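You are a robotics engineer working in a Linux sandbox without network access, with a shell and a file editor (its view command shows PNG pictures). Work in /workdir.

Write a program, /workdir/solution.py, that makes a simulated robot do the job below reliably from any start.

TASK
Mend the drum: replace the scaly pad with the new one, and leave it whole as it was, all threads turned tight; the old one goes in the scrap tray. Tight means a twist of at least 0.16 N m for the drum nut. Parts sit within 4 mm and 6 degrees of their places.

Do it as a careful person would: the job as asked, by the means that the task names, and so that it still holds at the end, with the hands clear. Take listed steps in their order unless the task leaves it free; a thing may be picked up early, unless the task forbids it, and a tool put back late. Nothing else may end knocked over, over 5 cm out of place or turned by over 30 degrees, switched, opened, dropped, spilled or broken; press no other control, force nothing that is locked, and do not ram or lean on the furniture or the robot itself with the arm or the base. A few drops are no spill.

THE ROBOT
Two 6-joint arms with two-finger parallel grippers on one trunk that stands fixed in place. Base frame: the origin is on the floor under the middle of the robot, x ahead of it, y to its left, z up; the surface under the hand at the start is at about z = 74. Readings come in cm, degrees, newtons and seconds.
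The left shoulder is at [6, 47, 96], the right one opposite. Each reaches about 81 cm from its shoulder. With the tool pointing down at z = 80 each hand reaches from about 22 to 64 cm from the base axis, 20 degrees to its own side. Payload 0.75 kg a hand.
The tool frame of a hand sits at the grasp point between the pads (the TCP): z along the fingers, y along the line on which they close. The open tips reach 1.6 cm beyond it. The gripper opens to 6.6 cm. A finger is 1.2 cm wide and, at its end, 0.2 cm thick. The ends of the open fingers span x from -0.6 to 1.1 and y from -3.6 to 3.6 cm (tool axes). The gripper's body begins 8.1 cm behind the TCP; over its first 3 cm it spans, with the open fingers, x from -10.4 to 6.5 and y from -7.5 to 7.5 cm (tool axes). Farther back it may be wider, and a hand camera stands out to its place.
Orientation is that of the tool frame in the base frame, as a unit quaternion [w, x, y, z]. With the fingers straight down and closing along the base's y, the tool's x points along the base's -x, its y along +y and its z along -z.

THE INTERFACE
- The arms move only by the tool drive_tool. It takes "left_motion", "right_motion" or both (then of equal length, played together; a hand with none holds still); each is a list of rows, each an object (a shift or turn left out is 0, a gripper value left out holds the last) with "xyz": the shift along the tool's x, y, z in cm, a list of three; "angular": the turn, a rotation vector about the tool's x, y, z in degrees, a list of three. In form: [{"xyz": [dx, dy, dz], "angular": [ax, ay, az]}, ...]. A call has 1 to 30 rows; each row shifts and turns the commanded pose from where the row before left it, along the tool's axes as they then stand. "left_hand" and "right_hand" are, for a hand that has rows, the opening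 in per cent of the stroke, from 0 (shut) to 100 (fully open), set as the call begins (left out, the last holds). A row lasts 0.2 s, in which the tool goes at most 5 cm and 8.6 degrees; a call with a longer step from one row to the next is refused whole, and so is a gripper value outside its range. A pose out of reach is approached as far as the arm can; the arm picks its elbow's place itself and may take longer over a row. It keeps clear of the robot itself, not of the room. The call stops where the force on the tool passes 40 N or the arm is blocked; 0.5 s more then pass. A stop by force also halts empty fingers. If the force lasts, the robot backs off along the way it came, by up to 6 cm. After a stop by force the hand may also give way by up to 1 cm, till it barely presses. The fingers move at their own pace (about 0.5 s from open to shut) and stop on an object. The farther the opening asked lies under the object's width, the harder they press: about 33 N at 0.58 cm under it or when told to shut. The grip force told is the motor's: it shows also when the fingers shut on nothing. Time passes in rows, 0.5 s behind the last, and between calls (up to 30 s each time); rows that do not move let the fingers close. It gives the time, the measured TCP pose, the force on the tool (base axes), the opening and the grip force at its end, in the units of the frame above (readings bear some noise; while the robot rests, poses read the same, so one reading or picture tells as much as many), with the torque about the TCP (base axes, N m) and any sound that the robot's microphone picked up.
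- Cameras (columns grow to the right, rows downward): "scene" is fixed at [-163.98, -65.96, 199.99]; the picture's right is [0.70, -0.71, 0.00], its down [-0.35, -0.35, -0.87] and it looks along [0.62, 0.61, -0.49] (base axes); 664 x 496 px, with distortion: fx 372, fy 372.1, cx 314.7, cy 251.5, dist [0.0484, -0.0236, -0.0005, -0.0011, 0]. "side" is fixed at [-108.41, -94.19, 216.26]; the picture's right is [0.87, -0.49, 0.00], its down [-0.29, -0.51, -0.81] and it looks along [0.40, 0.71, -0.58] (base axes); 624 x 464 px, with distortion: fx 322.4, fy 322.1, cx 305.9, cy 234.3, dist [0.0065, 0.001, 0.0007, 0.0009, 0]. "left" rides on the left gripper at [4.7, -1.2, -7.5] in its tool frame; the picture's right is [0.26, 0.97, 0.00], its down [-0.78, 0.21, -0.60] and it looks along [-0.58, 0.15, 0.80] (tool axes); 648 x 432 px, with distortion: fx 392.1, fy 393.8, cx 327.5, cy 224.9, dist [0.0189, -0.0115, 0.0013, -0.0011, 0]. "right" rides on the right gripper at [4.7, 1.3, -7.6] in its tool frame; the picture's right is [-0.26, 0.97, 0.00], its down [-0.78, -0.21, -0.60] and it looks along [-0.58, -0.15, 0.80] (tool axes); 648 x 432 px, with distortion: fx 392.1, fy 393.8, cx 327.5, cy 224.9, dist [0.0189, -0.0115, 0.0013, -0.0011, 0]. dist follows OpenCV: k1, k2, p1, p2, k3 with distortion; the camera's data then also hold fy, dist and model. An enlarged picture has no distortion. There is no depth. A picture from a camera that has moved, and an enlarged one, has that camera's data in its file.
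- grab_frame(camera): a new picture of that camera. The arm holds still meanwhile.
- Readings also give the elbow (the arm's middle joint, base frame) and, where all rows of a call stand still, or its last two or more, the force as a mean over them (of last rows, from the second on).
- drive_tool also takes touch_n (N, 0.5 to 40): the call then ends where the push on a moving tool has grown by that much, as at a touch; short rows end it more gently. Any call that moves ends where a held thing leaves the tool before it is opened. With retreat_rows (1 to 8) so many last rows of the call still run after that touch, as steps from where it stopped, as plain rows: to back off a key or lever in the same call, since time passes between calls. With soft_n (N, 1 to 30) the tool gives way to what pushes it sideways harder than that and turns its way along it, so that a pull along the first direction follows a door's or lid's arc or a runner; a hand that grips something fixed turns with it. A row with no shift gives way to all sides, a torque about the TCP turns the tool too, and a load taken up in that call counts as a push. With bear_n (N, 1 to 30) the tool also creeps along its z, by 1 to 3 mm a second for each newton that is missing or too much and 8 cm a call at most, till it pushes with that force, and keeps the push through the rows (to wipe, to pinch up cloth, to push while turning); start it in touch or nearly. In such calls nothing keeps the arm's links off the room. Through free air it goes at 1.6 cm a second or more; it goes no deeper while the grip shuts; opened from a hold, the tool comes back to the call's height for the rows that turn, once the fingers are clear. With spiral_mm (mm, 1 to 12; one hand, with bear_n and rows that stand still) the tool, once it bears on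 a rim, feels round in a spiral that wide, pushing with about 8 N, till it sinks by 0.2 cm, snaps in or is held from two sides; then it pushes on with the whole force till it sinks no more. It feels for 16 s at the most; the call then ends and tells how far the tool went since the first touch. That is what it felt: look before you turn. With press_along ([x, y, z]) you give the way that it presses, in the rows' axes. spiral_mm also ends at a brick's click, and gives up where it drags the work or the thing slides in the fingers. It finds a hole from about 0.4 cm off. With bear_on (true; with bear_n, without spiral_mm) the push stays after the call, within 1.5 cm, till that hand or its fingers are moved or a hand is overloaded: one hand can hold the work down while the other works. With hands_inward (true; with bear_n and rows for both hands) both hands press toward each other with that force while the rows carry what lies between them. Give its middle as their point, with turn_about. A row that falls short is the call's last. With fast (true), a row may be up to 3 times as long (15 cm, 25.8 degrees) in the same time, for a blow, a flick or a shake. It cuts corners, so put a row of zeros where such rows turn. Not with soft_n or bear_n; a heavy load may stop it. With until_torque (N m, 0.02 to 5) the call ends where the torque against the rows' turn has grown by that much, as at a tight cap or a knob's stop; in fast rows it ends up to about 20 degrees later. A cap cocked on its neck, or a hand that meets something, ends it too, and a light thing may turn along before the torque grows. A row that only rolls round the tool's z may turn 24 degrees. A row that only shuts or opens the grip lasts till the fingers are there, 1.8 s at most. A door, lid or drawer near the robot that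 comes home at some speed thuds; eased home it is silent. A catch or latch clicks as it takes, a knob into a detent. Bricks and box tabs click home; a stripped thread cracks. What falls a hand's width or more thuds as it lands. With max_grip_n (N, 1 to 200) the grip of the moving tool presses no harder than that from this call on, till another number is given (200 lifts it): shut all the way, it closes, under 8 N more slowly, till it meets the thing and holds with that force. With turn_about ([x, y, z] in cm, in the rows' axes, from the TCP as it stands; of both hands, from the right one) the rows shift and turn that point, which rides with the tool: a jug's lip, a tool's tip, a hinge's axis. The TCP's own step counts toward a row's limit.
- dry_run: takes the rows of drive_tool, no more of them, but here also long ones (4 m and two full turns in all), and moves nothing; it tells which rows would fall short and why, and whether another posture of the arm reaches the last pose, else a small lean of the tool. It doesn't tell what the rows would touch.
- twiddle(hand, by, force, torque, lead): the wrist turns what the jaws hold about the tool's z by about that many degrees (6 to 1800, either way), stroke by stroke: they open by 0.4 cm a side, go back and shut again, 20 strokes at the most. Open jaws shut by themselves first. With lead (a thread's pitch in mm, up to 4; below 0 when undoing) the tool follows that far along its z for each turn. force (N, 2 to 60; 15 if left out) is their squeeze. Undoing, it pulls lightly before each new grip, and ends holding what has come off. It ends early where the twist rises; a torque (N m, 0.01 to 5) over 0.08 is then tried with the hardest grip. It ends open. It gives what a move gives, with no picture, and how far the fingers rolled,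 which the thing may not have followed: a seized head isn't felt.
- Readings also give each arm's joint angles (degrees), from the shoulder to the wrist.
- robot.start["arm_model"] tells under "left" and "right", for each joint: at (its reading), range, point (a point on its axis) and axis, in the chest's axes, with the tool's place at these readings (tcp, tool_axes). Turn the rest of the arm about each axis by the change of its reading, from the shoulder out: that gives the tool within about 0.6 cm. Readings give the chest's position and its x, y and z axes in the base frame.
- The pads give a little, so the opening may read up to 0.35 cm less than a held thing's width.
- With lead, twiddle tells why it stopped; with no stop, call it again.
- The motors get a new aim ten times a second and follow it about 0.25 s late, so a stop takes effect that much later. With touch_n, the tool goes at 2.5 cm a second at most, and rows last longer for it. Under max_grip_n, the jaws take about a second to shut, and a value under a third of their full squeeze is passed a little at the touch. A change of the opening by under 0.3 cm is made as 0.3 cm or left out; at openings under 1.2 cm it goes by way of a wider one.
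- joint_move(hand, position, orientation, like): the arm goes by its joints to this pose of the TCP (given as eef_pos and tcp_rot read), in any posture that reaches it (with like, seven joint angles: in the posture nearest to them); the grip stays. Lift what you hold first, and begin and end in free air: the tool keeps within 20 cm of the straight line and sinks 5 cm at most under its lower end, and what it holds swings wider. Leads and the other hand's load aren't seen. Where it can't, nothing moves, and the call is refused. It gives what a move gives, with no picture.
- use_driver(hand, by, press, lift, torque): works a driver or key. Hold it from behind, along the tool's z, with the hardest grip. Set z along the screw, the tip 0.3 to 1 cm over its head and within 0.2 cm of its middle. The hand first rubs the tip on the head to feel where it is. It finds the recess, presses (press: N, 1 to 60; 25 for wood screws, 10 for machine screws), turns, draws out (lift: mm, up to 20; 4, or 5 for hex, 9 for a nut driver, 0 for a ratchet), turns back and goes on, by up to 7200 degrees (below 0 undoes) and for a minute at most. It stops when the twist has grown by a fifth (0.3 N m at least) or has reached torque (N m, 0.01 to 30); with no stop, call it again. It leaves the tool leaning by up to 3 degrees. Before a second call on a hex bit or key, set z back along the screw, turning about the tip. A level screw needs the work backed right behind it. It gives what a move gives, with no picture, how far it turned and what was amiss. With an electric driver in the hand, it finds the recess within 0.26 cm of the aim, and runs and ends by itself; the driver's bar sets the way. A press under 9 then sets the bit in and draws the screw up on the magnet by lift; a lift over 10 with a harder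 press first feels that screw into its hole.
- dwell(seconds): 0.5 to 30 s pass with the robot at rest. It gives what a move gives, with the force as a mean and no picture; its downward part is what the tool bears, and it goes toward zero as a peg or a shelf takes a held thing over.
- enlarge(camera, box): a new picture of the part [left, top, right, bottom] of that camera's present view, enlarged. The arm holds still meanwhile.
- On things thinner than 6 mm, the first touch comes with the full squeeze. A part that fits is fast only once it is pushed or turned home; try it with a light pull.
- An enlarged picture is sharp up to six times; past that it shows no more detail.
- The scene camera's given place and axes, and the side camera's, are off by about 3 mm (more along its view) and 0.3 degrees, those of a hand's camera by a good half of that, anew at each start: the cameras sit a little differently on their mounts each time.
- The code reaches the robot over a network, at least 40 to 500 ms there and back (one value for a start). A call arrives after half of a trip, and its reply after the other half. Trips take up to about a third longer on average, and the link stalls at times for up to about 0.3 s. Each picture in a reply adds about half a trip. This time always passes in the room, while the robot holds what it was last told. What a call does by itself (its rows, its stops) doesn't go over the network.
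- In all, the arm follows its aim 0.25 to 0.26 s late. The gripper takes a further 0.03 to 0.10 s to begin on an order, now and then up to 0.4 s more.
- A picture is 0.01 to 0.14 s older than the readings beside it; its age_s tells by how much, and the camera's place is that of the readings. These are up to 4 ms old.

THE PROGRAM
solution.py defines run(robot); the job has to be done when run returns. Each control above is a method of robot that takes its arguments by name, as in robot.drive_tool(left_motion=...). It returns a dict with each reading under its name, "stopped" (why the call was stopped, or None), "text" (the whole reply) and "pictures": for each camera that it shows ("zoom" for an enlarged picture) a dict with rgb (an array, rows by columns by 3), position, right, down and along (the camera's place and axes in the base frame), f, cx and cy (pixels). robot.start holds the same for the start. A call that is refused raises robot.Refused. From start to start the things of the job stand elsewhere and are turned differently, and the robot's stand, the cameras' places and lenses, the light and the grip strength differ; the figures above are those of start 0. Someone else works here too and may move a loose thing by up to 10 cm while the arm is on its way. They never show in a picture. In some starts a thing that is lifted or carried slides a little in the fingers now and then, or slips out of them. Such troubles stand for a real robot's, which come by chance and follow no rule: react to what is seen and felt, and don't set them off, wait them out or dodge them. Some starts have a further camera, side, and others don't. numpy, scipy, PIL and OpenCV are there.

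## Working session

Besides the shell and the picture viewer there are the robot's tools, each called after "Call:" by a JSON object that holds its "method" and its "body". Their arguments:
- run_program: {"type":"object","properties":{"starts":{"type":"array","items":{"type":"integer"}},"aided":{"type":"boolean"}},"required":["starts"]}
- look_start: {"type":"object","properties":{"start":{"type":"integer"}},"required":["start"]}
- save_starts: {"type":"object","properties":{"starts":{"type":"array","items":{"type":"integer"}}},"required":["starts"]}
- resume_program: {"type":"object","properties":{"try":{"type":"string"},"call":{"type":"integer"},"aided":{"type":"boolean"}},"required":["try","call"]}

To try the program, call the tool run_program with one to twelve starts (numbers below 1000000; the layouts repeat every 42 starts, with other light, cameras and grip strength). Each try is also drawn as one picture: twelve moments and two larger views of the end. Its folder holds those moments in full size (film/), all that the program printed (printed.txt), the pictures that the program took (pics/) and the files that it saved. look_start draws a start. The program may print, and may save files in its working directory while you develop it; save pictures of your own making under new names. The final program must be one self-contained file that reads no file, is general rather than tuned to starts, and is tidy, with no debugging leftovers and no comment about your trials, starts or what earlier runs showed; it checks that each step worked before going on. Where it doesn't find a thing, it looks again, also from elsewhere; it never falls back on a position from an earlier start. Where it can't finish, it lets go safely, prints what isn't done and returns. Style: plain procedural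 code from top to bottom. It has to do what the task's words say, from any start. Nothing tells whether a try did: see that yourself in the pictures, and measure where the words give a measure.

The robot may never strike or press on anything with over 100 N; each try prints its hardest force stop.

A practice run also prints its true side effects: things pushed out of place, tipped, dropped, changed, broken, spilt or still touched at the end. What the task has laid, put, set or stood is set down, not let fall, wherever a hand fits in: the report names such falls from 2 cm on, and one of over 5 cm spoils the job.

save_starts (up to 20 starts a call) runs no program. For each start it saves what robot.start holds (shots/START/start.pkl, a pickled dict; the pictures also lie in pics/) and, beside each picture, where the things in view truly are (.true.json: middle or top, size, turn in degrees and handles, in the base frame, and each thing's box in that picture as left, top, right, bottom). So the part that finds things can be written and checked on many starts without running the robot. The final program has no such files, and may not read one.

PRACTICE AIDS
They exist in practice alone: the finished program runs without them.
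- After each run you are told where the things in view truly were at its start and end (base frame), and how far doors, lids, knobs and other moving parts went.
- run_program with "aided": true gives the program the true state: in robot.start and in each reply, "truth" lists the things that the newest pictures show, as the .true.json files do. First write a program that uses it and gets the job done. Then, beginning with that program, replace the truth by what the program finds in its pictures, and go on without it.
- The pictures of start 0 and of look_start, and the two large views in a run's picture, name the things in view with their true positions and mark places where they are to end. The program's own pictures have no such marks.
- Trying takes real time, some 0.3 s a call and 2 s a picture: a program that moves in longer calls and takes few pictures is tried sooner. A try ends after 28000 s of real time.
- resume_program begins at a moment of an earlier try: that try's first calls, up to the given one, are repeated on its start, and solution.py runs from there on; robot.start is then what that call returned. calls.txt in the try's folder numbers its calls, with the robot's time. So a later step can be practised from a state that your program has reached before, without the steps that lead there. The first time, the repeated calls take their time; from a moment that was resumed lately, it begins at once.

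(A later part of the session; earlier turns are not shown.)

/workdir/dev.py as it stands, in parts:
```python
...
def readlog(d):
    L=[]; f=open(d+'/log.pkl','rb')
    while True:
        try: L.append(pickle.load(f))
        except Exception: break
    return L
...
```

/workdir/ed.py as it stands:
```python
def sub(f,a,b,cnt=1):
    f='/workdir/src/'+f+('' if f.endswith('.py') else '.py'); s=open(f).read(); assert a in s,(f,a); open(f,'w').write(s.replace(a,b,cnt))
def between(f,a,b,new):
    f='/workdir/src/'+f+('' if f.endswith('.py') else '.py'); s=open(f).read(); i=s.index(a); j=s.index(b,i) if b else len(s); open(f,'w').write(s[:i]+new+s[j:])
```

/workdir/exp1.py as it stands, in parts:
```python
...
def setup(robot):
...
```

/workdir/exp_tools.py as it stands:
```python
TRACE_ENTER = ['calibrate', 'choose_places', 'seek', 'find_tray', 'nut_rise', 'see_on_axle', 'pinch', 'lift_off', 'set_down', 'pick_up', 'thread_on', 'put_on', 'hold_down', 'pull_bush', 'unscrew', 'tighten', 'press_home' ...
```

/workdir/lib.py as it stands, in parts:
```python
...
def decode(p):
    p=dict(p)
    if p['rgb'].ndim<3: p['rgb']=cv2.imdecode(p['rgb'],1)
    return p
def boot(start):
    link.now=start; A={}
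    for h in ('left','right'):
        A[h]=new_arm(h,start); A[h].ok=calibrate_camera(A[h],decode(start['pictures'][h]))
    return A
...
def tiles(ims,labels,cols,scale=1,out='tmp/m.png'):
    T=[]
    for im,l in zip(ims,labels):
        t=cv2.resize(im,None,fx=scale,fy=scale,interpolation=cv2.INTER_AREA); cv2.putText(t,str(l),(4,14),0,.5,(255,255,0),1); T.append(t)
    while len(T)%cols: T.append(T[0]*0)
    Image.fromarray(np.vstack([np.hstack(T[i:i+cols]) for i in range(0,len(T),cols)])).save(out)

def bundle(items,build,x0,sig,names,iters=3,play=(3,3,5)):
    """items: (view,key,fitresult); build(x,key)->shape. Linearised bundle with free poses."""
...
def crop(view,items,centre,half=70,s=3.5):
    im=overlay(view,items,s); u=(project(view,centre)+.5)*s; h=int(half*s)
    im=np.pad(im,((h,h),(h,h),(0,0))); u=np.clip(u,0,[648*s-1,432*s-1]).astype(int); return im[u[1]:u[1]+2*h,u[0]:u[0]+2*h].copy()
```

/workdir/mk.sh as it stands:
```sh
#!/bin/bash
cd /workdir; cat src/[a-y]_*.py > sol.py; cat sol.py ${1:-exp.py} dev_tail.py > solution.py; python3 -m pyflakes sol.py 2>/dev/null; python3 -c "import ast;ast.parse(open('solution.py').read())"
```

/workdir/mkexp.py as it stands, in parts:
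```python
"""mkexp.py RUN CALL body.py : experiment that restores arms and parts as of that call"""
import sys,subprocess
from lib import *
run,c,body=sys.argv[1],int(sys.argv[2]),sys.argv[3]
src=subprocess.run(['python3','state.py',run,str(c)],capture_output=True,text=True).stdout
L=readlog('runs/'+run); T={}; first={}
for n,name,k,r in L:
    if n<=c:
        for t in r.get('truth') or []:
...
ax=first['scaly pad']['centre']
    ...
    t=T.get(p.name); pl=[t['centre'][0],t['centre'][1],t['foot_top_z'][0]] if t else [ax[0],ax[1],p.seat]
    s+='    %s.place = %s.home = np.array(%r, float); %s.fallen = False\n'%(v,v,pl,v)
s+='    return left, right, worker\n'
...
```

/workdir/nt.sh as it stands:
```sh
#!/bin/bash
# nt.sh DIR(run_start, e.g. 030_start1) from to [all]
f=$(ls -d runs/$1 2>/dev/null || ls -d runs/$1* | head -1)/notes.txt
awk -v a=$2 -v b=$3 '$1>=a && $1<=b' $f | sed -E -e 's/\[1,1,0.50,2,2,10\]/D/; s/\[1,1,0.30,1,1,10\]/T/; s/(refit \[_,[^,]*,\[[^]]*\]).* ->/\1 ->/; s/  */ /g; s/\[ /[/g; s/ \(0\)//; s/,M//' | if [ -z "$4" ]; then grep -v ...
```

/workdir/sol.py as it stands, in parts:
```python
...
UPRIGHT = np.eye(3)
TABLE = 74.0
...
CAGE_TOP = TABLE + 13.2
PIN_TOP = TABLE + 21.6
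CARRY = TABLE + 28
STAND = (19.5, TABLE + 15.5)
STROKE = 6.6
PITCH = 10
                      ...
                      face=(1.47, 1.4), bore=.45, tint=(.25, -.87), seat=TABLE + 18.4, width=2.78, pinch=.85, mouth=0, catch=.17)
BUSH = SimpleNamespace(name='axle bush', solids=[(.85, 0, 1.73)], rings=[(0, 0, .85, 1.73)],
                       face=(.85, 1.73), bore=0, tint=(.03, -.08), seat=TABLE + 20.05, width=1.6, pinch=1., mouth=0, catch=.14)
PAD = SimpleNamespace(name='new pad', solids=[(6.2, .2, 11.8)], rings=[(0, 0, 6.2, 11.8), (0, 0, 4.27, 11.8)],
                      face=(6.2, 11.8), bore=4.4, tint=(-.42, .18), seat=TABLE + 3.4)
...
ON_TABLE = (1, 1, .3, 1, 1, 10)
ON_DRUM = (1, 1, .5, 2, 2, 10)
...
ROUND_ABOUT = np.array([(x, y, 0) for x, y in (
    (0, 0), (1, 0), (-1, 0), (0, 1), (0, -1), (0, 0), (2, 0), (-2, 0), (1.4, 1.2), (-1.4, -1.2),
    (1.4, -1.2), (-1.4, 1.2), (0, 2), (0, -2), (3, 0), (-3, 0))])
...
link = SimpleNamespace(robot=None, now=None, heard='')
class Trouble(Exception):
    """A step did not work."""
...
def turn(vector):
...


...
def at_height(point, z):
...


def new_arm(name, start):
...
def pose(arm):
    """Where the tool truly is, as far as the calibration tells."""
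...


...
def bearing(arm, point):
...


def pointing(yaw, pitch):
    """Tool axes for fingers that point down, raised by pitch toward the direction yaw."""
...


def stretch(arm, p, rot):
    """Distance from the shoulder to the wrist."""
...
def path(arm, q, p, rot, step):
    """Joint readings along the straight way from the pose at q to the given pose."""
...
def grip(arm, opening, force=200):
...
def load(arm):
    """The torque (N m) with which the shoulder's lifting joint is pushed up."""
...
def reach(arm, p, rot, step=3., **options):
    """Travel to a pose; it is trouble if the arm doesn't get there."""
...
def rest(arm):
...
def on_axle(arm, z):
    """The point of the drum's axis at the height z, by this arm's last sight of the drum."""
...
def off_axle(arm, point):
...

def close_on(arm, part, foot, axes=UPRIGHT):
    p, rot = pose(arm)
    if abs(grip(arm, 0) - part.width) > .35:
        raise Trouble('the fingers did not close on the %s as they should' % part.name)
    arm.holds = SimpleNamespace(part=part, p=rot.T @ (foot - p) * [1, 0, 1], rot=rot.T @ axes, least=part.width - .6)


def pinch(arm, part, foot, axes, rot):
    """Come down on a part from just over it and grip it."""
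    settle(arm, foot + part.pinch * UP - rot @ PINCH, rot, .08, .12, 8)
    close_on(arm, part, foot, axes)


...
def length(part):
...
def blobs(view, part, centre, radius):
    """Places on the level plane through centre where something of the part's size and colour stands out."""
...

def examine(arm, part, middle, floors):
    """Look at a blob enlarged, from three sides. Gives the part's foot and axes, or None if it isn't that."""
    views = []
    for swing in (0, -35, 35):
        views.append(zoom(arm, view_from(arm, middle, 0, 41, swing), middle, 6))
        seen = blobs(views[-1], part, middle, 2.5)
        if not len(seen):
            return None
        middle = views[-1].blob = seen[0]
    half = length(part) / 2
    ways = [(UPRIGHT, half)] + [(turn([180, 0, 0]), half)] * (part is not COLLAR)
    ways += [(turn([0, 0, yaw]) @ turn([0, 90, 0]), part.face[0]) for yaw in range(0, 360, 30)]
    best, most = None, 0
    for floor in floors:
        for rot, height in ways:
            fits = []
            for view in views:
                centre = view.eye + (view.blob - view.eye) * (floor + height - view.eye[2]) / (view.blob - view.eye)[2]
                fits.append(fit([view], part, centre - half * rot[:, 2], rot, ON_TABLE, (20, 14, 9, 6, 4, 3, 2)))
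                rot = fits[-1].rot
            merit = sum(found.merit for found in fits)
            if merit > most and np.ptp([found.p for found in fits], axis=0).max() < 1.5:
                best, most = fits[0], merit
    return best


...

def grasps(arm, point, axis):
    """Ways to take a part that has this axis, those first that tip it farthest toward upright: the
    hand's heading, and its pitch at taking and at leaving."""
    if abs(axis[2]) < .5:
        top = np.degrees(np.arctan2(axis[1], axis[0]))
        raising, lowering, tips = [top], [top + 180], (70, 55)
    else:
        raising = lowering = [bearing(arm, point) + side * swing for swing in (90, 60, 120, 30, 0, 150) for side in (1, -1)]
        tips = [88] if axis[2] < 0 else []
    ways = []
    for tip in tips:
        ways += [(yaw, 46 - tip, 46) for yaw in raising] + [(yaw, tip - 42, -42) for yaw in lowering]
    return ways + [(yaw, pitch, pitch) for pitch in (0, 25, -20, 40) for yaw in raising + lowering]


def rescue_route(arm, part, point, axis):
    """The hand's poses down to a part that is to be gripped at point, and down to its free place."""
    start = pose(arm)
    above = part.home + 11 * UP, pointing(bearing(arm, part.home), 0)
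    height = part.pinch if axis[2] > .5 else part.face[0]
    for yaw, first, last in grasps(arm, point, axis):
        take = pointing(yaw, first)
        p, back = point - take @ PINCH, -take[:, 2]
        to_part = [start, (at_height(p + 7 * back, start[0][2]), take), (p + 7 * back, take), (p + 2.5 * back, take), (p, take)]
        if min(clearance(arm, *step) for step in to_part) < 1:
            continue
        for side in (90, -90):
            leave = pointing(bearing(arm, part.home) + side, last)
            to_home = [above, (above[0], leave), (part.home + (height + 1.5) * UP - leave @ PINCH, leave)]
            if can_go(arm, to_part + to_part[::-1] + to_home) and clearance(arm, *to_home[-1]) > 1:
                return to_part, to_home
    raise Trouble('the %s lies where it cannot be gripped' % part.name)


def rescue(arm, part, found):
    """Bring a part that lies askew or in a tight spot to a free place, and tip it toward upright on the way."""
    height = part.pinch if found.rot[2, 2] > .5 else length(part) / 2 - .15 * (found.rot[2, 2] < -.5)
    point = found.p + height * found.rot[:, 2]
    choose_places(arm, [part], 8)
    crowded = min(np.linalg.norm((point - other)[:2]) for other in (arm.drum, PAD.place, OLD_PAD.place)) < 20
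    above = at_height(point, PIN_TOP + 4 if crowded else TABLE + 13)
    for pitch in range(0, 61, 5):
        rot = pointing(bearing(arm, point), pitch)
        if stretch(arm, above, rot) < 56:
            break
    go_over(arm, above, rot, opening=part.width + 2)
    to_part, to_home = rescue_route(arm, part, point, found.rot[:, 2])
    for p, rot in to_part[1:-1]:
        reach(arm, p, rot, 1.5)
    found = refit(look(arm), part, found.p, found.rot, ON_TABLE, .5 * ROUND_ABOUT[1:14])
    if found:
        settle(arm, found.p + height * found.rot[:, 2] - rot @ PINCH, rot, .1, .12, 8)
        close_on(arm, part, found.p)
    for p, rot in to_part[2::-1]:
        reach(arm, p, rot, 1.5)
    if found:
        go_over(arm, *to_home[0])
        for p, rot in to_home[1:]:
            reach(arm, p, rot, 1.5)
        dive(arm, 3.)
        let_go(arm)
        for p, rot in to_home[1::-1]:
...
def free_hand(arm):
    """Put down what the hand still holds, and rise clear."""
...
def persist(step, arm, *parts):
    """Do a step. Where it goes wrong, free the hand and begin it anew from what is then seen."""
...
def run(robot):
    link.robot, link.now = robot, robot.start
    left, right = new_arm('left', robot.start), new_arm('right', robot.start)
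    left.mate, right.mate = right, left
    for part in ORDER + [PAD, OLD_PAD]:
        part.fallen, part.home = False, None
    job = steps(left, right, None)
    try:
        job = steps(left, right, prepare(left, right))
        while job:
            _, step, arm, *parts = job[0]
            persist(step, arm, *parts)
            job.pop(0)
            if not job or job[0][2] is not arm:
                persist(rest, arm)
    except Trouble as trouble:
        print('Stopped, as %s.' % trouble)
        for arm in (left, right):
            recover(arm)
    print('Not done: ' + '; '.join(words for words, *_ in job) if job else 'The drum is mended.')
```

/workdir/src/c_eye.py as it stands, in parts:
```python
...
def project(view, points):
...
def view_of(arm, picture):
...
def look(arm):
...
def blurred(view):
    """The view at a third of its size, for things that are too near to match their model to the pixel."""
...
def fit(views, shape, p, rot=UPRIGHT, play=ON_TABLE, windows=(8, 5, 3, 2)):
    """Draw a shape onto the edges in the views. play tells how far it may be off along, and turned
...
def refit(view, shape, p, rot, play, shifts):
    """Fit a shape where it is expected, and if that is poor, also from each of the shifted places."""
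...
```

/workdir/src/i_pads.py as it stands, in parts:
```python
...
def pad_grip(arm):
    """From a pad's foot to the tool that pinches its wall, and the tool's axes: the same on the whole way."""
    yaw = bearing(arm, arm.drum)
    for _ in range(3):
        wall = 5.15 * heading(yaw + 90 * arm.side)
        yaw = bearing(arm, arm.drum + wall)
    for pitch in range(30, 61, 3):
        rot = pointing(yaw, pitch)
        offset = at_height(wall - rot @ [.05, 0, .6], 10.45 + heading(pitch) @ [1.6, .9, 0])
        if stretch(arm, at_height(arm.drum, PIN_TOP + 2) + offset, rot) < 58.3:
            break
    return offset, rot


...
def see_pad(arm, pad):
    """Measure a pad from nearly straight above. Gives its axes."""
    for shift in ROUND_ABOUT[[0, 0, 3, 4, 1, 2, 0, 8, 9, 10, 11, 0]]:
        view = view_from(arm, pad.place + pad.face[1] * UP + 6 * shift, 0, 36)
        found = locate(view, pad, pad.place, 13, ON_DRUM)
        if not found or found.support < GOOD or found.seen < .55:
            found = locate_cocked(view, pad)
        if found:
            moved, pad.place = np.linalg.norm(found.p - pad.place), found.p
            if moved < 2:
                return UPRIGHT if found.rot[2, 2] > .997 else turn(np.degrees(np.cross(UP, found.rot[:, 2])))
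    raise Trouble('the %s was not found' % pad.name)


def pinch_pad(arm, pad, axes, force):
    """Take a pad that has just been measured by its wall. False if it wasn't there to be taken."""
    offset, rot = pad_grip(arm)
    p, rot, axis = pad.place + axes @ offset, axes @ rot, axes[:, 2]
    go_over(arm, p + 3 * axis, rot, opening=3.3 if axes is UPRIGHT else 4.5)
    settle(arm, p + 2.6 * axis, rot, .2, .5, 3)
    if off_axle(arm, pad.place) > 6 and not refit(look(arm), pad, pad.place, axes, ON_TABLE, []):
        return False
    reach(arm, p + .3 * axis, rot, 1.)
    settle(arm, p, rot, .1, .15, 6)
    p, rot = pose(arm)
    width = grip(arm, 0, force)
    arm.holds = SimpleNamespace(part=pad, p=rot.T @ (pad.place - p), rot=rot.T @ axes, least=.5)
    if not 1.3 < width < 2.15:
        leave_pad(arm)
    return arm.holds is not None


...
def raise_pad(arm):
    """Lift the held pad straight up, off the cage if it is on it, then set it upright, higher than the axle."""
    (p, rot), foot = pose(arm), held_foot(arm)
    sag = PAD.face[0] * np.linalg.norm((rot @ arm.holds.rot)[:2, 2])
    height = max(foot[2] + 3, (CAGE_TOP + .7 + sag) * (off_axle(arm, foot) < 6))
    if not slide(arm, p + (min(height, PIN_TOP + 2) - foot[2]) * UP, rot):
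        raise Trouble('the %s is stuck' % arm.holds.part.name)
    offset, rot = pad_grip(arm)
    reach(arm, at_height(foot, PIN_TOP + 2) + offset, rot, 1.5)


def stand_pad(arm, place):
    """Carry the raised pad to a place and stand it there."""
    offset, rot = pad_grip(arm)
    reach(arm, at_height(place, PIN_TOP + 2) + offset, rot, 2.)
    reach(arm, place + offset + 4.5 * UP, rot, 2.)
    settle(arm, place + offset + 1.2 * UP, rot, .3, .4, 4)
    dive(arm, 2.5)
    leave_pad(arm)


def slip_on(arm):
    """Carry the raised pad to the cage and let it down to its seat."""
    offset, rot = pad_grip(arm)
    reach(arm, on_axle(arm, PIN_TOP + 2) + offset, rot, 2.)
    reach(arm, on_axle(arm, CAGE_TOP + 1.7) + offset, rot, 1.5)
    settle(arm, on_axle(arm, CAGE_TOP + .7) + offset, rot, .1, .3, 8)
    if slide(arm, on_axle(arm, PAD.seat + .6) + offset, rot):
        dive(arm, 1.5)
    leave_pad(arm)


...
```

```bash
cd /workdir && python3 - <<'E'
from ed import *
sub('a_head',"CARRY = TABLE + 28\n","CARRY = TABLE + 28\nPAD_CARRY = PIN_TOP + 4.5\n")
sub('a_head',"rings=[(0, 0, .85, 1.73)],","rings=[(0, 0, .85, 1.73), (0, 0, .33, 0)],")
s=open('src/i_pads.py').read()
s=s.replace("at_height(arm.drum, PIN_TOP + 2)","at_height(arm.drum, PAD_CARRY)").replace("at_height(foot, PIN_TOP + 2)","at_height(foot, PAD_CARRY)").replace("at_height(place, PIN_TOP + 2)","at_height(place, PAD_CARRY)").replace("on_axle(arm, PIN_TOP + 2)","on_axle(arm, PAD_CARRY)")
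open('src/i_pads.py','w').write(s)
sub('i_pads',"""    if off_axle(arm, pad.place) > 6 and not refit(look(arm), pad, pad.place, axes, ON_TABLE, []):
        return False
""","""    if off_axle(arm, pad.place) > 6 and not pad.missed:
        pad.missed = fit([blurred(look(arm))], pad, pad.place, axes, ON_TABLE, (6, 4, 3, 2)).support < .7
        if pad.missed:
            return False
""")
sub('i_pads',"""            if moved < 2:
""","""            pad.missed &= moved < 1
            if moved < 2:
""")
sub('i_pads',"""    reach(arm, on_axle(arm, CAGE_TOP + 1.7) + offset, rot, 1.5)
""","""    look(arm)
    reach(arm, on_axle(arm, CAGE_TOP + 1.7) + offset, rot, 1.5)
""")
sub('j_job',"part.fallen, part.home = False, None","part.fallen, part.missed, part.home = False, False, None")
E
cat > tmp/r2.py <<'E'
import sys; sys.path.insert(0,'/workdir')
from lib import *
st=pickle.load(open('shots/0/start.pkl','rb')); link.now=st
for h in ('left','right'):
    arm=new_arm(h,st)
    for c in ((36.5,-6),(41.5,-6),(36.5,-1),(36.5,4),(41.5,4),(36.5,9),(46.5,9)):
        arm.drum=np.array([*c,88.6]); out=[]
        for PAD_CARRY in (PIN_TOP+2,PIN_TOP+4.5):
            import lib; lib.PAD_CARRY=PAD_CARRY
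            off,rot=pad_grip(arm); out+=[round(np.degrees(np.arccos(-rot[2,2]))), round(stretch(arm,at_height(arm.drum,PAD_CARRY)+off,rot),1)]
        print(h,c,out)
E
python3 tmp/r2.py
```

```text
left (36.5, -6) [36, np.float64(57.4), 39, np.float64(57.6)]
left (41.5, -6) [42, np.float64(57.5), 45, np.float64(57.7)]
left (36.5, -1) [30, np.float64(55.9), 30, np.float64(57.3)]
left (36.5, 4) [30, np.float64(52.5), 30, np.float64(54.0)]
left (41.5, 4) [30, np.float64(55.0), 30, np.float64(56.4)]
left (36.5, 9) [30, np.float64(49.3), 30, np.float64(50.9)]
left (46.5, 9) [30, np.float64(54.8), 30, np.float64(56.3)]
right (36.5, -6) [30, np.float64(51.2), 30, np.float64(52.7)]
right (41.5, -6) [30, np.float64(53.7), 30, np.float64(55.2)]
right (36.5, -1) [30, np.float64(54.5), 30, np.float64(56.0)]
right (36.5, 4) [30, np.float64(58.0), 36, np.float64(57.3)]
right (41.5, 4) [36, np.float64(58.2), 42, np.float64(57.4)]
right (36.5, 9) [42, np.float64(57.5), 45, np.float64(57.7)]
right (46.5, 9) [54, np.float64(58.2), 60, np.float64(57.4)]
```

```bash
cd /workdir && python3 - <<'E'
from ed import *
between('f_parts',"def close_on(","def pinch(",'''def close_on(arm, part, foot, axes=UPRIGHT, width=None):
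    (p, rot), width = pose(arm), width or part.width
    if abs(grip(arm, 0) - width) > .35:
        raise Trouble('the fingers did not close on the %s as they should' % part.name)
    arm.holds = SimpleNamespace(part=part, p=rot.T @ (foot - p) * [1, 0, 1], rot=rot.T @ axes, least=width - .6)


''')
between('g_fallen',"def grasps(","def rescue_route(",'''def grasps(arm, point, axis):
    """Ways to take a part that has this axis, those first that tip it farthest toward upright: the
    hand's heading, and its pitch at taking and at leaving."""
    if abs(axis[2]) < .5:
        top = np.degrees(np.arctan2(axis[1], axis[0]))
        raising, lowering, by_ends, tips = [top], [top + 180], [top + 90, top - 90], (70, 55)
    else:
        raising = lowering = [bearing(arm, point) + side * swing for swing in (90, 60, 120, 30, 0, 150) for side in (1, -1)]
        by_ends, tips = [], [88] if axis[2] < 0 else []
    ways = []
    for tip in tips:
        ways += [(yaw, 46 - tip, 46) for yaw in raising] + [(yaw, tip - 42, -42) for yaw in lowering]
    for yaws in (raising + lowering, by_ends):
        ways += [(yaw, pitch, pitch) for pitch in (0, 25, -20, 40, -35) for yaw in yaws]
    return ways


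''')
sub('g_fallen',"""    for pitch in range(0, 61, 5):
        rot = pointing(bearing(arm, point), pitch)
        if stretch(arm, above, rot) < 56:
            break
""","""    for pitch in sorted(range(-40, 61, 5), key=abs):
        rot = pointing(bearing(arm, point), pitch)
        if 27 < stretch(arm, above, rot) < 56:
            break
""")
sub('g_fallen',"        close_on(arm, part, found.p)\n","        close_on(arm, part, found.p, width=length(part) if abs(rot[:, 1] @ found.rot[:, 2]) > .7 else None)\n")
E
sed -i "s/%s.fallen = False/%s.fallen = %s.missed = False/; s/%(v,v,pl,v)/%(v,v,pl,v,v)/" mkexp.py
cat > b2.py <<'E'
def experiment(robot):
    left, right, worker = setup(robot)
    BUSH.fallen = True
    free_hand(worker)
    persist(mount, worker, BUSH); rest(worker)
E
python3 mkexp.py 042_start36 663 b2.py | tail -8; tail -3 runs/042_start36/calls.txt
```

```text
    COLLAR.place = COLLAR.home = np.array([36.5, -1.0, 91.4], float); COLLAR.fallen = COLLAR.missed = False
    NUT.place = NUT.home = np.array([36.5, -1.0, 92.4], float); NUT.fallen = NUT.missed = False
    BUSH.place = BUSH.home = np.array([25.5, -47.3, 73.8], float); BUSH.fallen = BUSH.missed = False
    PAD.place = PAD.home = np.array([36.4, -1.1, 77.4], float); PAD.fallen = PAD.missed = False
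    OLD_PAD.place = OLD_PAD.home = np.array([35.8, -28.5, 75.6], float); OLD_PAD.fallen = OLD_PAD.missed = False
    return left, right, worker

CompletedProcess(args=['./mk.sh', 'exp1.py'], returncode=0, stdout='', stderr='')
737 967.6 s drive_tool
738 969.1 s drive_tool
739 969.9 s drive_tool
```

Call:
{"method": "resume_program", "body": {"try": "042_start36", "call": 663, "aided": true}}

```text
start 36: the program ran to its end; ended at 1130 s after 199 calls; force stops 0; side effects: none; picture: runs/043_start36/film.png
truly, at the start (base frame, cm): new pad middle [37.0, 29.6, 81.2], turned 82.0 degrees; end wheel middle [36.5, -1.0, 90.0], turned -90.0 degrees; drum nut middle [36.5, -1.0, 93.1], turned -90.0 degrees; scaly pad middle [36.5, -1.0, 83.4], turned -90.0 degrees; scrap top [36.0, -27.5, 75.6], turned -90.0 degrees; drum cage middle [36.5, -1.0, 85.5], turned -90.0 degrees; drum kit board middle [32.0, -1.0, 75.5], turned -90.0 degrees; scrap tray middle [36.0, -27.5, 76.9], turned -90.0 degrees
truly, at the end (base frame, cm): new pad middle [36.4, -1.1, 83.4], turned 80.0 degrees; end wheel middle [36.5, -0.9, 90.0], turned -96.0 degrees; drum nut middle [36.5, -1.0, 93.1], turned 169.0 degrees; axle bush middle [36.5, -1.0, 95.0], turned -133.0 degrees; scaly pad middle [35.8, -28.5, 81.6], turned -87.0 degrees; scrap top [36.0, -27.5, 75.6], turned -90.0 degrees; scrap tray middle [36.0, -27.5, 76.9], turned -90.0 degrees; drum leaflet middle [67.4, -27.3, 87.3], turned -105.0 degrees
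Mishap: the axle bush slipped out of the fingers
calls 199 clock 1129.5 cpu 10
```

```bash
cd /workdir && ./nt.sh 043_start36 0 200 | grep -v "> slide\|slide ->\| ease " | head -60; python3 ev.py 043
```

```text
 1 888.6 free_hand -> None (1) 
 12 896.9 examine -> <[25.27 -47.72 74.69] t[47.7 31.6] seen 1.00 sup 0.60> (9) 
 12 896.9 hunt -> <[25.27 -47.72 74.69] t[47.7 31.6] seen 1.00 sup 0.60> (11) 
 16 902.8 choose_places -> None (4) 
 21 910.5 refit [_,axle bush,[25.27 -47.72 74.69] -> None axle bush [25.5, -47.3, 74.9] t90
 24 915.6 rescue -> None (12) 
 36 924.8 examine -> <[26.26 -46.83 75.47] t[-48.1 -31.1] seen 1.00 sup 0.73> (9) 
 36 924.8 hunt -> <[26.26 -46.83 75.47] t[-48.1 -31.1] seen 1.00 sup 0.73> (12) 
 40 930.6 choose_places -> None (4) 
 45 937.2 refit [_,axle bush,[26.26 -46.83 75.47] -> <[26.46 -46.89 75. ] t[-48.6 -30.3] seen 1.00 sup 0.94> axle bush [25.5, -47.3, 74.9] t90
 48 941.6 grip [right,0] -> 1.55 (1) 32.80
 55 951.4 !! ['stopped in row 12 (right hand): the held thing left the tool; the commanded pose is now the measured one']
 55 954.1 x travel Trouble('the axle bush slipped out of the fingers')
 55 954.1 x rescue Trouble('the axle bush slipped out of the fingers')
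 55 954.1 x pick_up Trouble('the axle bush slipped out of the fingers')
 55 954.1 x mount Trouble('the axle bush slipped out of the fingers')
 56 956.6 free_hand -> None (1) 
 67 965.9 examine -> <[39.24 -52.75 75.11] t[-44. -36.7] seen 1.00 sup 0.82> (9) 
 67 965.9 hunt -> <[39.24 -52.75 75.11] t[-44. -36.7] seen 1.00 sup 0.82> (11) 
 71 971.4 choose_places -> None (4) 
 76 980.9 refit [_,axle bush,[39.24 -52.75 75.11] -> <[39.18 -52.72 74.94] t[-44.1 -36.6] seen 1.00 sup 0.86> axle bush [38.2, -53.4, 74.9] t90
 80 986.2 grip [right,0] -> 1.56 (1) 33.30
 95 1009.5 dive [right,3.00] -> False (9) [49.34 -56.58 76.11] load 2.7
 102 1020.6 rescue -> None (35) 
 114 1029.9 examine -> <[49.49 -56.59 74.16] t[-0.3 0.3] seen 1.00 sup 0.98> (9) 
 114 1029.9 hunt -> <[49.49 -56.59 74.16] t[-0.3 0.3] seen 1.00 sup 0.98> (12) 
 116 1034.0 locate [_,axle bush,[49.49 -56.59 74.16],3] -> <[49.38 -56.5 73.98] t[-0.3 0.1] seen 1.00 sup 0.92> axle bush [49.1, -56.6, 74.9] t0
 117 1035.4 hover -> None (1) 
 118 1035.4 refit [_,axle bush,[49.38 -56.5 73.98] -> <[49.38 -56.49 73.94] t[-0.2 0.1] seen 1.00 sup 0.95> axle bush [49.1, -56.6, 74.9] t0
 126 1045.6 settle [right,[49.42 -56.51 76.2 ],0.08,0.12,8] -> False (8) miss [0.02 -0.12 -0. ] [-0.2 -0. -0.1]
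 127 1047.0 grip [right,0] -> 1.57 (1) 33.60
 127 1047.0 pinch -> None (9) 
 129 1048.6 refit [_,axle bush,[49.69 -56.48 78.14] -> <[49.71 -56.47 78.14] t[-0.6 0.1] seen 0.49 sup 0.86> axle bush [49.4, -56.6, 79.2] t1
 129 1048.6 see_held [right,_] -> None [0.46 0.02 2.18] [-9.7 -0.1]
 129 1048.6 pick_up -> None (73) 
 132 1055.5 refit [_,axle bush,[36.94 -1.23 97.92] -> <[36.96 -1.22 97.88] t[0. 1.8] seen 0.51 sup 0.89> axle bush [36.9, -1.2, 98.8] t2
 132 1055.5 see_held [right,_] -> None [0.45 0. 2.22] [-9.8 -0.2]
 132 1055.5 locate [_,end wheel,[36.65 -0.91 88.62],1.50,D,_] -> <[36.55 -0.97 88.59] t[0.3 -0.1] seen 0.47 sup 0.93> end wheel [36.5, -1.0, 90.0] t0
 142 1066.1 dive [right,1.06] -> False (8) [36.6 -0.9 97.75] load 2.5
 156 1081.8 settle [right,[36.68 -0.8 98.26],0.05,0.20,8] -> False (8) miss [-0.03 0.08 -0.23] [0.4 0.1 -0.3]
 163 1089.0 dive [right,0.77] -> True (7) [36.66 -0.82 96.91] load -0.1
 163 1089.0 thread_on -> None (34) 
 175 1101.7 dive [right,1.50] -> False (9) [36.61 -0.79 96.44] load 2.3
 175 1101.7 put_on -> None (46) 
 183 1109.0 !! ['heard: snap']
 183 1110.0 press_home -> None (8) 
 197 1125.3 locate [_,end wheel,[36.58 -0.98 88.59],2.50,D,_] -> <[36.56 -0.89 88.6 ] t[0.1 0.1] seen 0.58 sup 0.94> end wheel [36.5, -0.9, 90.0] t0
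 197 1125.3 see_on_axle -> <[36.56 -0.89 88.6 ] t[0.1 0.1] seen 0.58 sup 0.94> (2) 
 197 1125.3 mount -> None (141) 
```

```bash
cd /workdir && sed -n '/^def shots/,/^def crop/p' lib.py | head -3; cat > tmp/v3.py <<'E'
import sys; sys.path.insert(0,'/workdir')
from lib import *
def zooms(d):
    L=readlog(d); st=L[0][3]
    if 'arm_model' not in st or 'left' not in st.get('pictures',{}) or st['clock']>0: st=pickle.load(open('shots/%s/start.pkl'%d.split('start')[1],'rb'))
    A=boot(st); last=L[0][3]
    for n,name,k,r in L:
        if 'left_eef_pos' in r: last=r
        if name in('enlarge','grab_frame') and k['camera'] in A:
            for h,a in r['arms'].items(): A[h].offset=a['offset']; A[h].drum=a['drum']
            link.now=last; arm=A[k['camera']]
            yield n,name,arm,view_of(arm,decode(r['pictures']['zoom' if name=='enlarge' else k['camera']])),r,{t['name']:t for t in r.get('truth',[])}
if __name__=='__main__':
    ims=[];lab=[]
    for n,name,arm,view,r,T in zooms('runs/043_start36'):
        if name=='enlarge' or n in (21,45,76):
            c=np.array(T['axle bush']['centre'])+[.3,0,0]; ims.append(crop(view,[],c,70,1.7)); lab.append(n)
    tiles(ims,lab,4)
E
python3 tmp/v3.py
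```

```text
def shots(d,s=None):
    """yields n, arm, view, record, truth for every hand picture of a run"""
    L=readlog(d); st=L[0][3]
```

View /workdir/tmp/m.png

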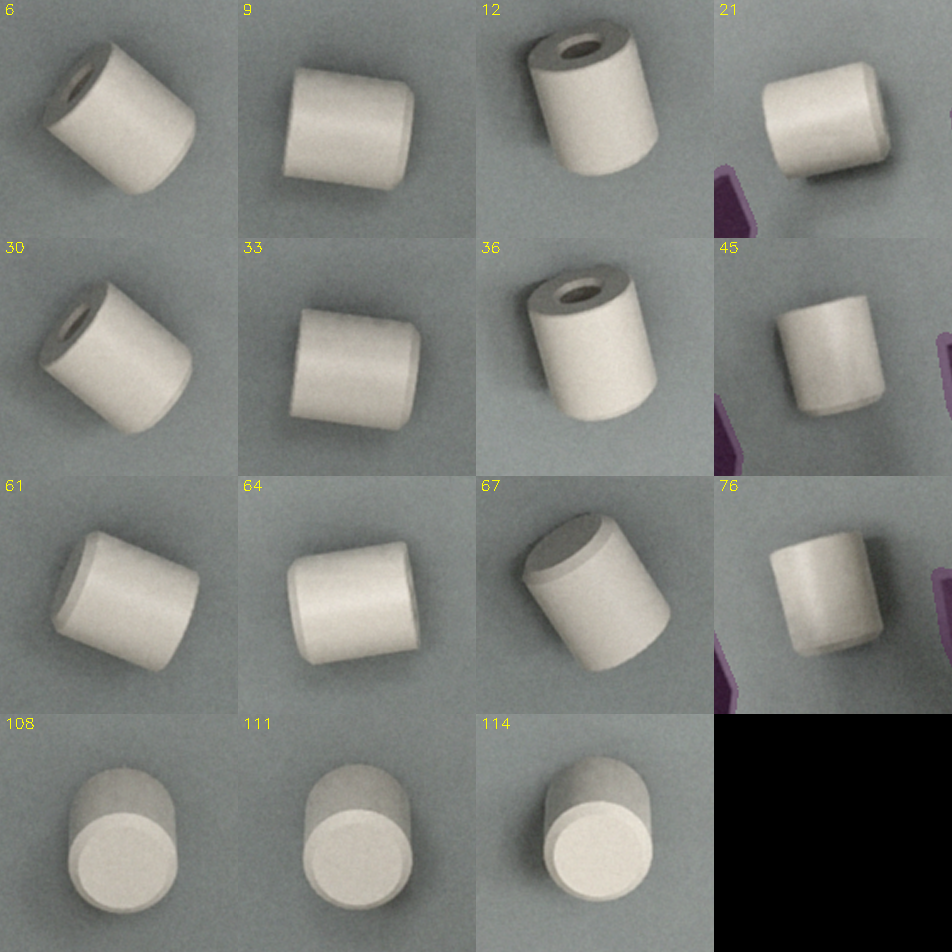

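```bash
cd /workdir && cat > tmp/v4.py <<'E'
import sys; sys.path.insert(0,'/workdir'); sys.path.insert(0,'/workdir/tmp')
from lib import *
from v3 import zooms
sets=[]
for d in ['runs/043_start36','runs/042_start36']+sorted(glob.glob('runs/039*')+glob.glob('runs/040*')+glob.glob('runs/041*')):
    cur=[]
    try:
      for n,name,arm,view,r,T in zooms(d):
        if name=='enlarge' and 'axle bush' in T:
            c=np.array(T['axle bush']['centre']); u=project(view,c)
            if abs(u-[324,216]).max()<130: 
                b=blobs(view,BUSH,c,2.5)
                if len(b): view.blob=b[0]; view.n=n; view.t=T['axle bush']; cur.append(view)
    except Exception as e: print(d,repr(e))
    for i in range(len(cur)-2):
        if cur[i+2].n-cur[i].n<=8 and not any(cur[i] in s[1] for s in sets): sets.append((d,cur[i:i+3]))
for d,vs in sets:
    for v in vs: v.image=v.image.astype(np.float32)
pickle.dump(sets[:16],open('tmp/bushsets.pkl','wb'))
print([(d[5:],vs[0].n,vs[0].t['tilt'],vs[0].t['centre'][2]) for d,vs in sets])
E
python3 tmp/v4.py; cat > tmp/v5.py <<'E'
import sys; sys.path.insert(0,'/workdir')
from lib import *
sets=pickle.load(open('tmp/bushsets.pkl','rb'))
def ex(views,part,floor):
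    half=.95; ways=[(UPRIGHT,half),(turn([180,0,0]),half)]+[(turn([0,0,yaw])@turn([0,90,0]),.85) for yaw in range(0,360,30)]; res=[]
    for rot,height in ways:
        fits=[]
        for view in views:
            centre=view.eye+(view.blob-view.eye)*(floor+height-view.eye[2])/(view.blob-view.eye)[2]
            fits.append(fit([view],part,centre-half*rot[:,2],rot,ON_TABLE,(20,14,9,6,4,3,2))); rot=fits[-1].rot
        res.append((sum(f.merit for f in fits),fits))
    res.sort(key=lambda x:-x[0]); b=res[0]; o=[x for x in res if x[1][0].rot[:,2]@b[1][0].rot[:,2]<.5][0]
    return b,o
if __name__=='__main__':
  for d,vs in sets:
    out=[]
    for rings in ([(0,0,.85,1.73),(0,0,.33,0)],[(0,0,.85,1.73),(0,0,.7,1.9),(0,0,.35,0)]):
        sh=SimpleNamespace(solids=[(.85,0,1.73)],rings=rings); b,o=ex(vs,sh,vs[0].t['foot_top_z'][0]+.1)
        out.append('%s %d vs %d sup %s'%(b[1][0].rot[:,2].round(1),b[0],o[0],np.round([f.support for f in b[1]],2)))
    print(d[5:],vs[0].n,*out,sep=' | ')
E
python3 tmp/v5.py
```

```text
Traceback (most recent call last):
  File "/workdir/tmp/v4.py", line 16, in <module>
    if cur[i+2].n-cur[i].n<=8 and not any(cur[i] in s[1] for s in sets): sets.append((d,cur[i:i+3]))
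                                      ~~~^^^^^^^^^^^^^^^^^^^^^^^^^^^^^^
  File "/workdir/tmp/v4.py", line 16, in <genexpr>
    if cur[i+2].n-cur[i].n<=8 and not any(cur[i] in s[1] for s in sets): sets.append((d,cur[i:i+3]))
                                          ^^^^^^^^^^^^^^
ValueError: The truth value of an array with more than one element is ambiguous. Use a.any() or a.all()
Traceback (most recent call last):
  File "/workdir/tmp/v5.py", line 3, in <module>
    sets=pickle.load(open('tmp/bushsets.pkl','rb'))
                     ~~~~^^^^^^^^^^^^^^^^^^^^^^^^^
FileNotFoundError: [Errno 2] No such file or directory: 'tmp/bushsets.pkl'
```

```bash
cd /workdir && sed -i 's/not any(cur\[i\] in s\[1\] for s in sets)/not any(cur[i] is v for s in sets for v in s[1])/' tmp/v4.py && python3 tmp/v4.py && python3 tmp/v5.py
```

```text
[('043_start36', 6, 90, 74.9), ('043_start36', 30, 90, 74.9), ('043_start36', 61, 90, 74.9), ('043_start36', 108, 0, 74.9), ('042_start36', 668, 90, 74.9), ('042_start36', 686, 90, 74.9), ('042_start36', 704, 90, 74.9), ('042_start36', 722, 90, 74.9), ('040_start0', 89, 0, 90.7), ('040_start0', 114, 0, 90.7), ('040_start0', 139, 0, 90.7), ('040_start33', 87, 92, 90.6), ('040_start33', 110, 92, 90.6), ('040_start33', 133, 92, 90.6), ('040_start34', 80, 0, 90.7), ('040_start34', 105, 0, 90.7), ('040_start34', 130, 0, 90.7), ('041_start0', 91, 0, 90.7), ('041_start0', 142, 0, 74.9), ('041_start33', 86, 91, 90.6), ('041_start33', 138, 90, 74.8), ('041_start33', 191, 0, 74.9), ('041_start34', 84, 0, 90.7), ('041_start34', 183, 0, 74.9)]
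043_start36 | 6 | [-0.8 -0.6 -0. ] 122 vs 107 sup [0.66 0.95 0.74] | [ 1.   0.2 -0. ] 88 vs 81 sup [0.4  0.84 0.7 ]
043_start36 | 30 | [-0.8 -0.5 -0. ] 135 vs 112 sup [0.73 0.96 0.75] | [0.8 0.6 0. ] 96 vs 61 sup [0.44 0.86 0.7 ]
043_start36 | 61 | [-0.8 -0.6 -0. ] 141 vs 97 sup [0.82 0.86 0.79] | [-0.8 -0.6 -0. ] 184 vs 21 sup [0.83 0.76 0.81]
043_start36 | 108 | [-0.  0.  1.] 168 vs 81 sup [0.98 0.97 0.95] | [-0.  0.  1.] 230 vs 83 sup [0.96 0.94 0.9 ]
042_start36 | 668 | [0.8 0.5 0. ] 107 vs 44 sup [0.61 0.93 0.7 ] | [0.8 0.6 0. ] 124 vs 39 sup [0.64 0.83 0.69]
042_start36 | 686 | [0.8 0.5 0. ] 101 vs 91 sup [0.63 0.93 0.65] | [ 0.9  0.5 -0. ] 103 vs 21 sup [0.51 0.84 0.69]
042_start36 | 704 | [-0.8 -0.6 -0. ] 131 vs 101 sup [0.69 0.97 0.75] | [0.8 0.6 0. ] 122 vs 51 sup [0.67 0.81 0.67]
042_start36 | 722 | [-0.8 -0.5 -0. ] 138 vs 103 sup [0.75 0.97 0.74] | [0.8 0.6 0. ] 136 vs 64 sup [0.69 0.84 0.7 ]
040_start0 | 89 | [-0. -0.  1.] 184 vs 63 sup [0.98 1.   0.98] | [-0. -0.  1.] 203 vs 57 sup [0.85 0.91 0.85]
040_start0 | 114 | [-0. -0.  1.] 185 vs 25 sup [0.98 1.   0.98] | [-0. -0.  1.] 200 vs 14 sup [0.81 0.91 0.86]
040_start0 | 139 | [-0. -0.  1.] 187 vs 60 sup [0.98 1.   1.  ] | [-0. -0.  1.] 204 vs 60 sup [0.85 0.9  0.86]
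040_start33 | 87 | [ 0.1 -1.   0. ] 161 vs 52 sup [0.82 0.84 0.99] | [-0.1  1.  -0. ] 162 vs 117 sup [0.76 0.79 0.88]
040_start33 | 110 | [ 0.1 -1.   0. ] 163 vs 146 sup [0.8  0.86 0.99] | [-0.1  1.  -0. ] 143 vs 92 sup [0.76 0.73 0.84]
040_start33 | 133 | [ 0.1 -1.   0. ] 162 vs 96 sup [0.83 0.86 0.96] | [-0.1  1.  -0. ] 155 vs 105 sup [0.74 0.76 0.89]
040_start34 | 80 | [-0. -0.  1.] 190 vs 53 sup [1.   0.98 1.  ] | [-0. -0.  1.] 234 vs -4 sup [0.89 0.94 0.92]
040_start34 | 105 | [-0. -0.  1.] 190 vs 51 sup [1.   0.98 1.  ] | [-0. -0.  1.] 227 vs 14 sup [0.89 0.92 0.91]
```

```bash
cd /workdir && cat > tmp/v6.py <<'E'
import sys; sys.path.insert(0,'/workdir'); sys.path.insert(0,'/workdir/tmp')
from lib import *
from v5 import ex,sets
def build(x,key=None): return SimpleNamespace(solids=[(x[0],0,x[1])],rings=[(0,0,x[0],x[1]),(0,0,x[2],x[3]),(0,0,x[4],0)])
x0=[.85,1.73,.7,1.9,.35]; items=[]; ims=[]
for d,vs in [sets[i] for i in (2,3,4,7,11)]:
    b,o=ex(vs,build(x0),vs[0].t['foot_top_z'][0]+.1)
    items+=[(v,0,f) for v,f in zip(vs,b[1])]
x=bundle(items,build,x0,[.1]*5,['r','len','rc','top','hole'],iters=4,play=(1,1,1,5,5,5))
tiles([crop(v,[(build(x),f)],f.p+.9*f.rot[:,2],55,2.2) for v,_,f in items],['%.2f'%f.support for _,_,f in items],6)
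E
python3 tmp/v6.py
```

```text
res 0.222 sup 0.82 r=0.850(0.007) len=1.740(0.014) rc=0.697(0.006) top=1.894(0.016) hole=0.344(0.010)
res 0.197 sup 0.84 r=0.850(0.007) len=1.743(0.014) rc=0.696(0.006) top=1.892(0.015) hole=0.331(0.010)
res 0.191 sup 0.85 r=0.851(0.007) len=1.744(0.014) rc=0.696(0.006) top=1.890(0.015) hole=0.316(0.008)
res 0.187 sup 0.87 r=0.851(0.007) len=1.745(0.014) rc=0.695(0.006) top=1.889(0.015) hole=0.313(0.007)
```

View /workdir/tmp/m.png

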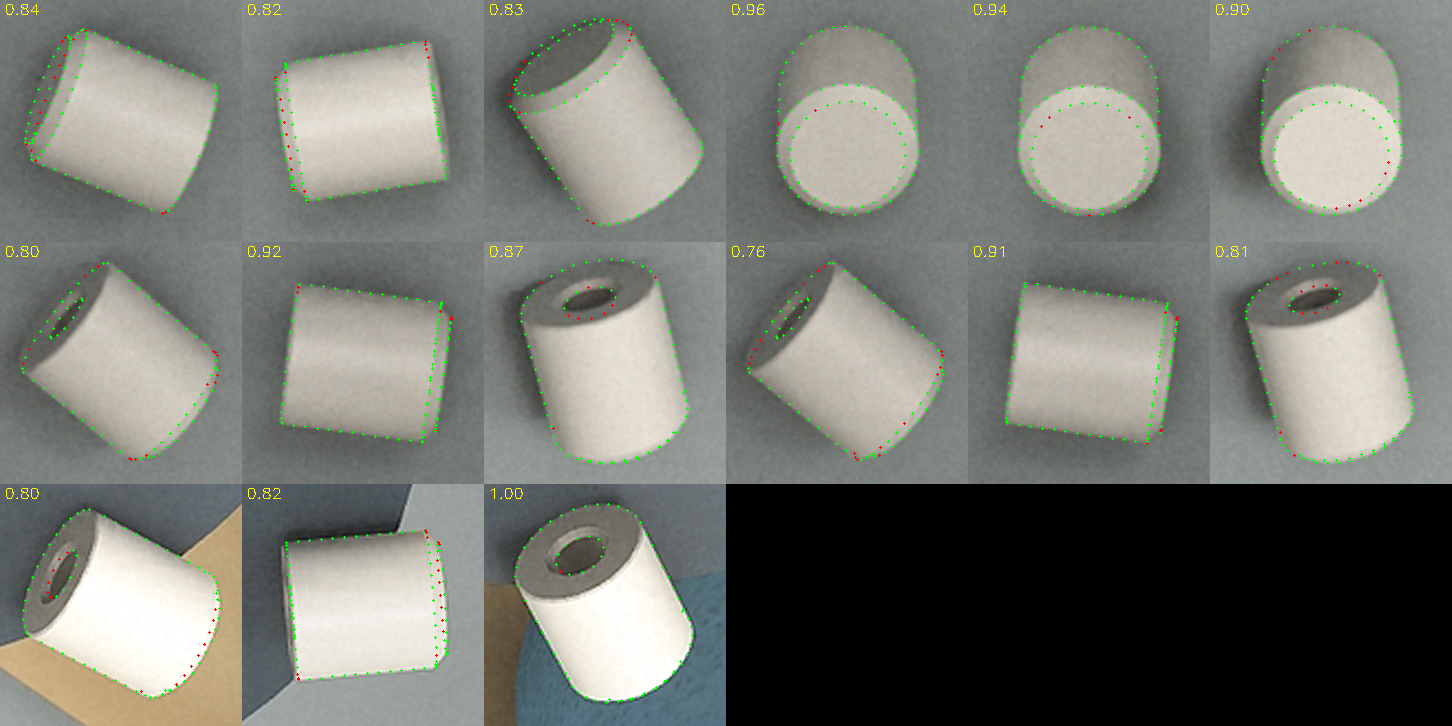

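```bash
cd /workdir && python3 - <<'E'
from ed import *
sub('a_head',"rings=[(0, 0, .85, 1.73), (0, 0, .33, 0)],","rings=[(0, 0, .85, 1.73)],")
sub('a_head',"PAD = SimpleNamespace(name='new pad'","FINE_BUSH = SimpleNamespace(solids=BUSH.solids, rings=BUSH.rings + [(0, 0, .7, 1.89), (0, 0, .31, 0)])\nPAD = SimpleNamespace(name='new pad'")
sub('g_fallen',"def examine(",'''def tell_ends(views, fits):
    """Fit the bush both ways round, by its chamfer and its hole. Gives the better fit."""
    ways = [[fit([view], FINE_BUSH, found.p + 1.8 * flip * found.rot[:, 2], found.rot @ turn([180 * flip, 0, 0]),
                 ON_DRUM, (7, 5, 3, 2, 2)) for view, found in zip(views, fits)] for flip in (0, 1)]
    return max(ways, key=lambda way: sum(found.merit for found in way))[0]


def examine(''')
sub('g_fallen',"""                best, most = fits[0], merit
    return best
""","""                best, most = fits, merit
    return best and (tell_ends(views, best) if part is BUSH else best[0])
""")
sub('g_fallen',"    found = refit(look(arm), part, found.p,","    found = refit(look(arm), FINE_BUSH if part is BUSH else part, found.p,")
E
cat > tmp/v7.py <<'E'
import sys; sys.path.insert(0,'/workdir'); sys.path.insert(0,'/workdir/tmp')
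from lib import *
from v5 import ex,sets
for d,vs in sets:
    b,o=ex(vs,BUSH,vs[0].t['foot_top_z'][0]+.1); fits=b[1]
    ways = [[fit([view], FINE_BUSH, found.p + 1.8 * flip * found.rot[:, 2], found.rot @ turn([180 * flip, 0, 0]), ON_DRUM, (7, 5, 3, 2, 2)) for view, found in zip(vs, fits)] for flip in (0, 1)]
    print(d[5:],vs[0].n,tell_ends(vs,fits).rot[:,2].round(1),[[f.merit for f in w] for w in ways])
from v3 import zooms
for n,name,arm,view,r,T in zooms('runs/043_start36'):
    if n==21:
        for sh in (BUSH,FINE_BUSH):
            rot=turn([0,0,33.5])@turn([0,90,0]); f=refit(view,sh,np.array([25.27,-47.72,74.69]),rot,ON_TABLE,.5*ROUND_ABOUT[1:14]); print(f and (f.p,f.support))
E
python3 tmp/v7.py
```

```text
043_start36 6 [ 0.8  0.5 -0. ] [[np.int64(54), np.int64(58), np.int64(32)], [np.int64(45), np.int64(70), np.int64(42)]]
043_start36 30 [-0.8 -0.5 -0. ] [[np.int64(48), np.int64(78), np.int64(31)], [np.int64(45), np.int64(68), np.int64(36)]]
043_start36 61 [-0.8 -0.6 -0. ] [[np.int64(27), np.int64(25), np.int64(28)], [np.int64(69), np.int64(59), np.int64(69)]]
043_start36 108 [-0.  0.  1.] [[np.int64(81), np.int64(79), np.int64(70)], [np.int64(30), np.int64(28), np.int64(26)]]
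042_start36 668 [0.8 0.6 0.1] [[np.int64(-2), np.int64(74), np.int64(34)], [np.int64(11), np.int64(24), np.int64(45)]]
042_start36 686 [0.8 0.5 0.1] [[np.int64(46), np.int64(60), np.int64(-27)], [np.int64(43), np.int64(66), np.int64(-18)]]
042_start36 704 [0.9 0.5 0. ] [[np.int64(27), np.int64(78), np.int64(38)], [np.int64(41), np.int64(74), np.int64(50)]]
042_start36 722 [ 0.9  0.5 -0. ] [[np.int64(41), np.int64(55), np.int64(26)], [np.int64(31), np.int64(72), np.int64(48)]]
040_start0 89 [-0. -0.  1.] [[np.int64(65), np.int64(77), np.int64(63)], [np.int64(34), np.int64(33), np.int64(34)]]
040_start0 114 [-0. -0.  1.] [[np.int64(59), np.int64(80), np.int64(65)], [np.int64(34), np.int64(33), np.int64(34)]]
040_start0 139 [-0. -0.  1.] [[np.int64(63), np.int64(76), np.int64(65)], [np.int64(36), np.int64(33), np.int64(34)]]
040_start33 87 [-0.1  1.  -0.1] [[np.int64(33), np.int64(-1), np.int64(63)], [np.int64(48), np.int64(52), np.int64(67)]]
040_start33 110 [-0.1  1.  -0.1] [[np.int64(23), np.int64(35), np.int64(61)], [np.int64(49), np.int64(55), np.int64(70)]]
040_start33 133 [-0.1  1.  -0. ] [[np.int64(26), np.int64(25), np.int64(57)], [np.int64(47), np.int64(55), np.int64(70)]]
040_start34 80 [-0. -0.  1.] [[np.int64(72), np.int64(83), np.int64(75)], [np.int64(34), np.int64(39), np.int64(36)]]
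040_start34 105 [-0. -0.  1.] [[np.int64(69), np.int64(75), np.int64(77)], [np.int64(34), np.int64(42), np.int64(36)]]
None
(array([ 24.84, -47.73,  74.92]), np.float64(0.5824175824175825))
```

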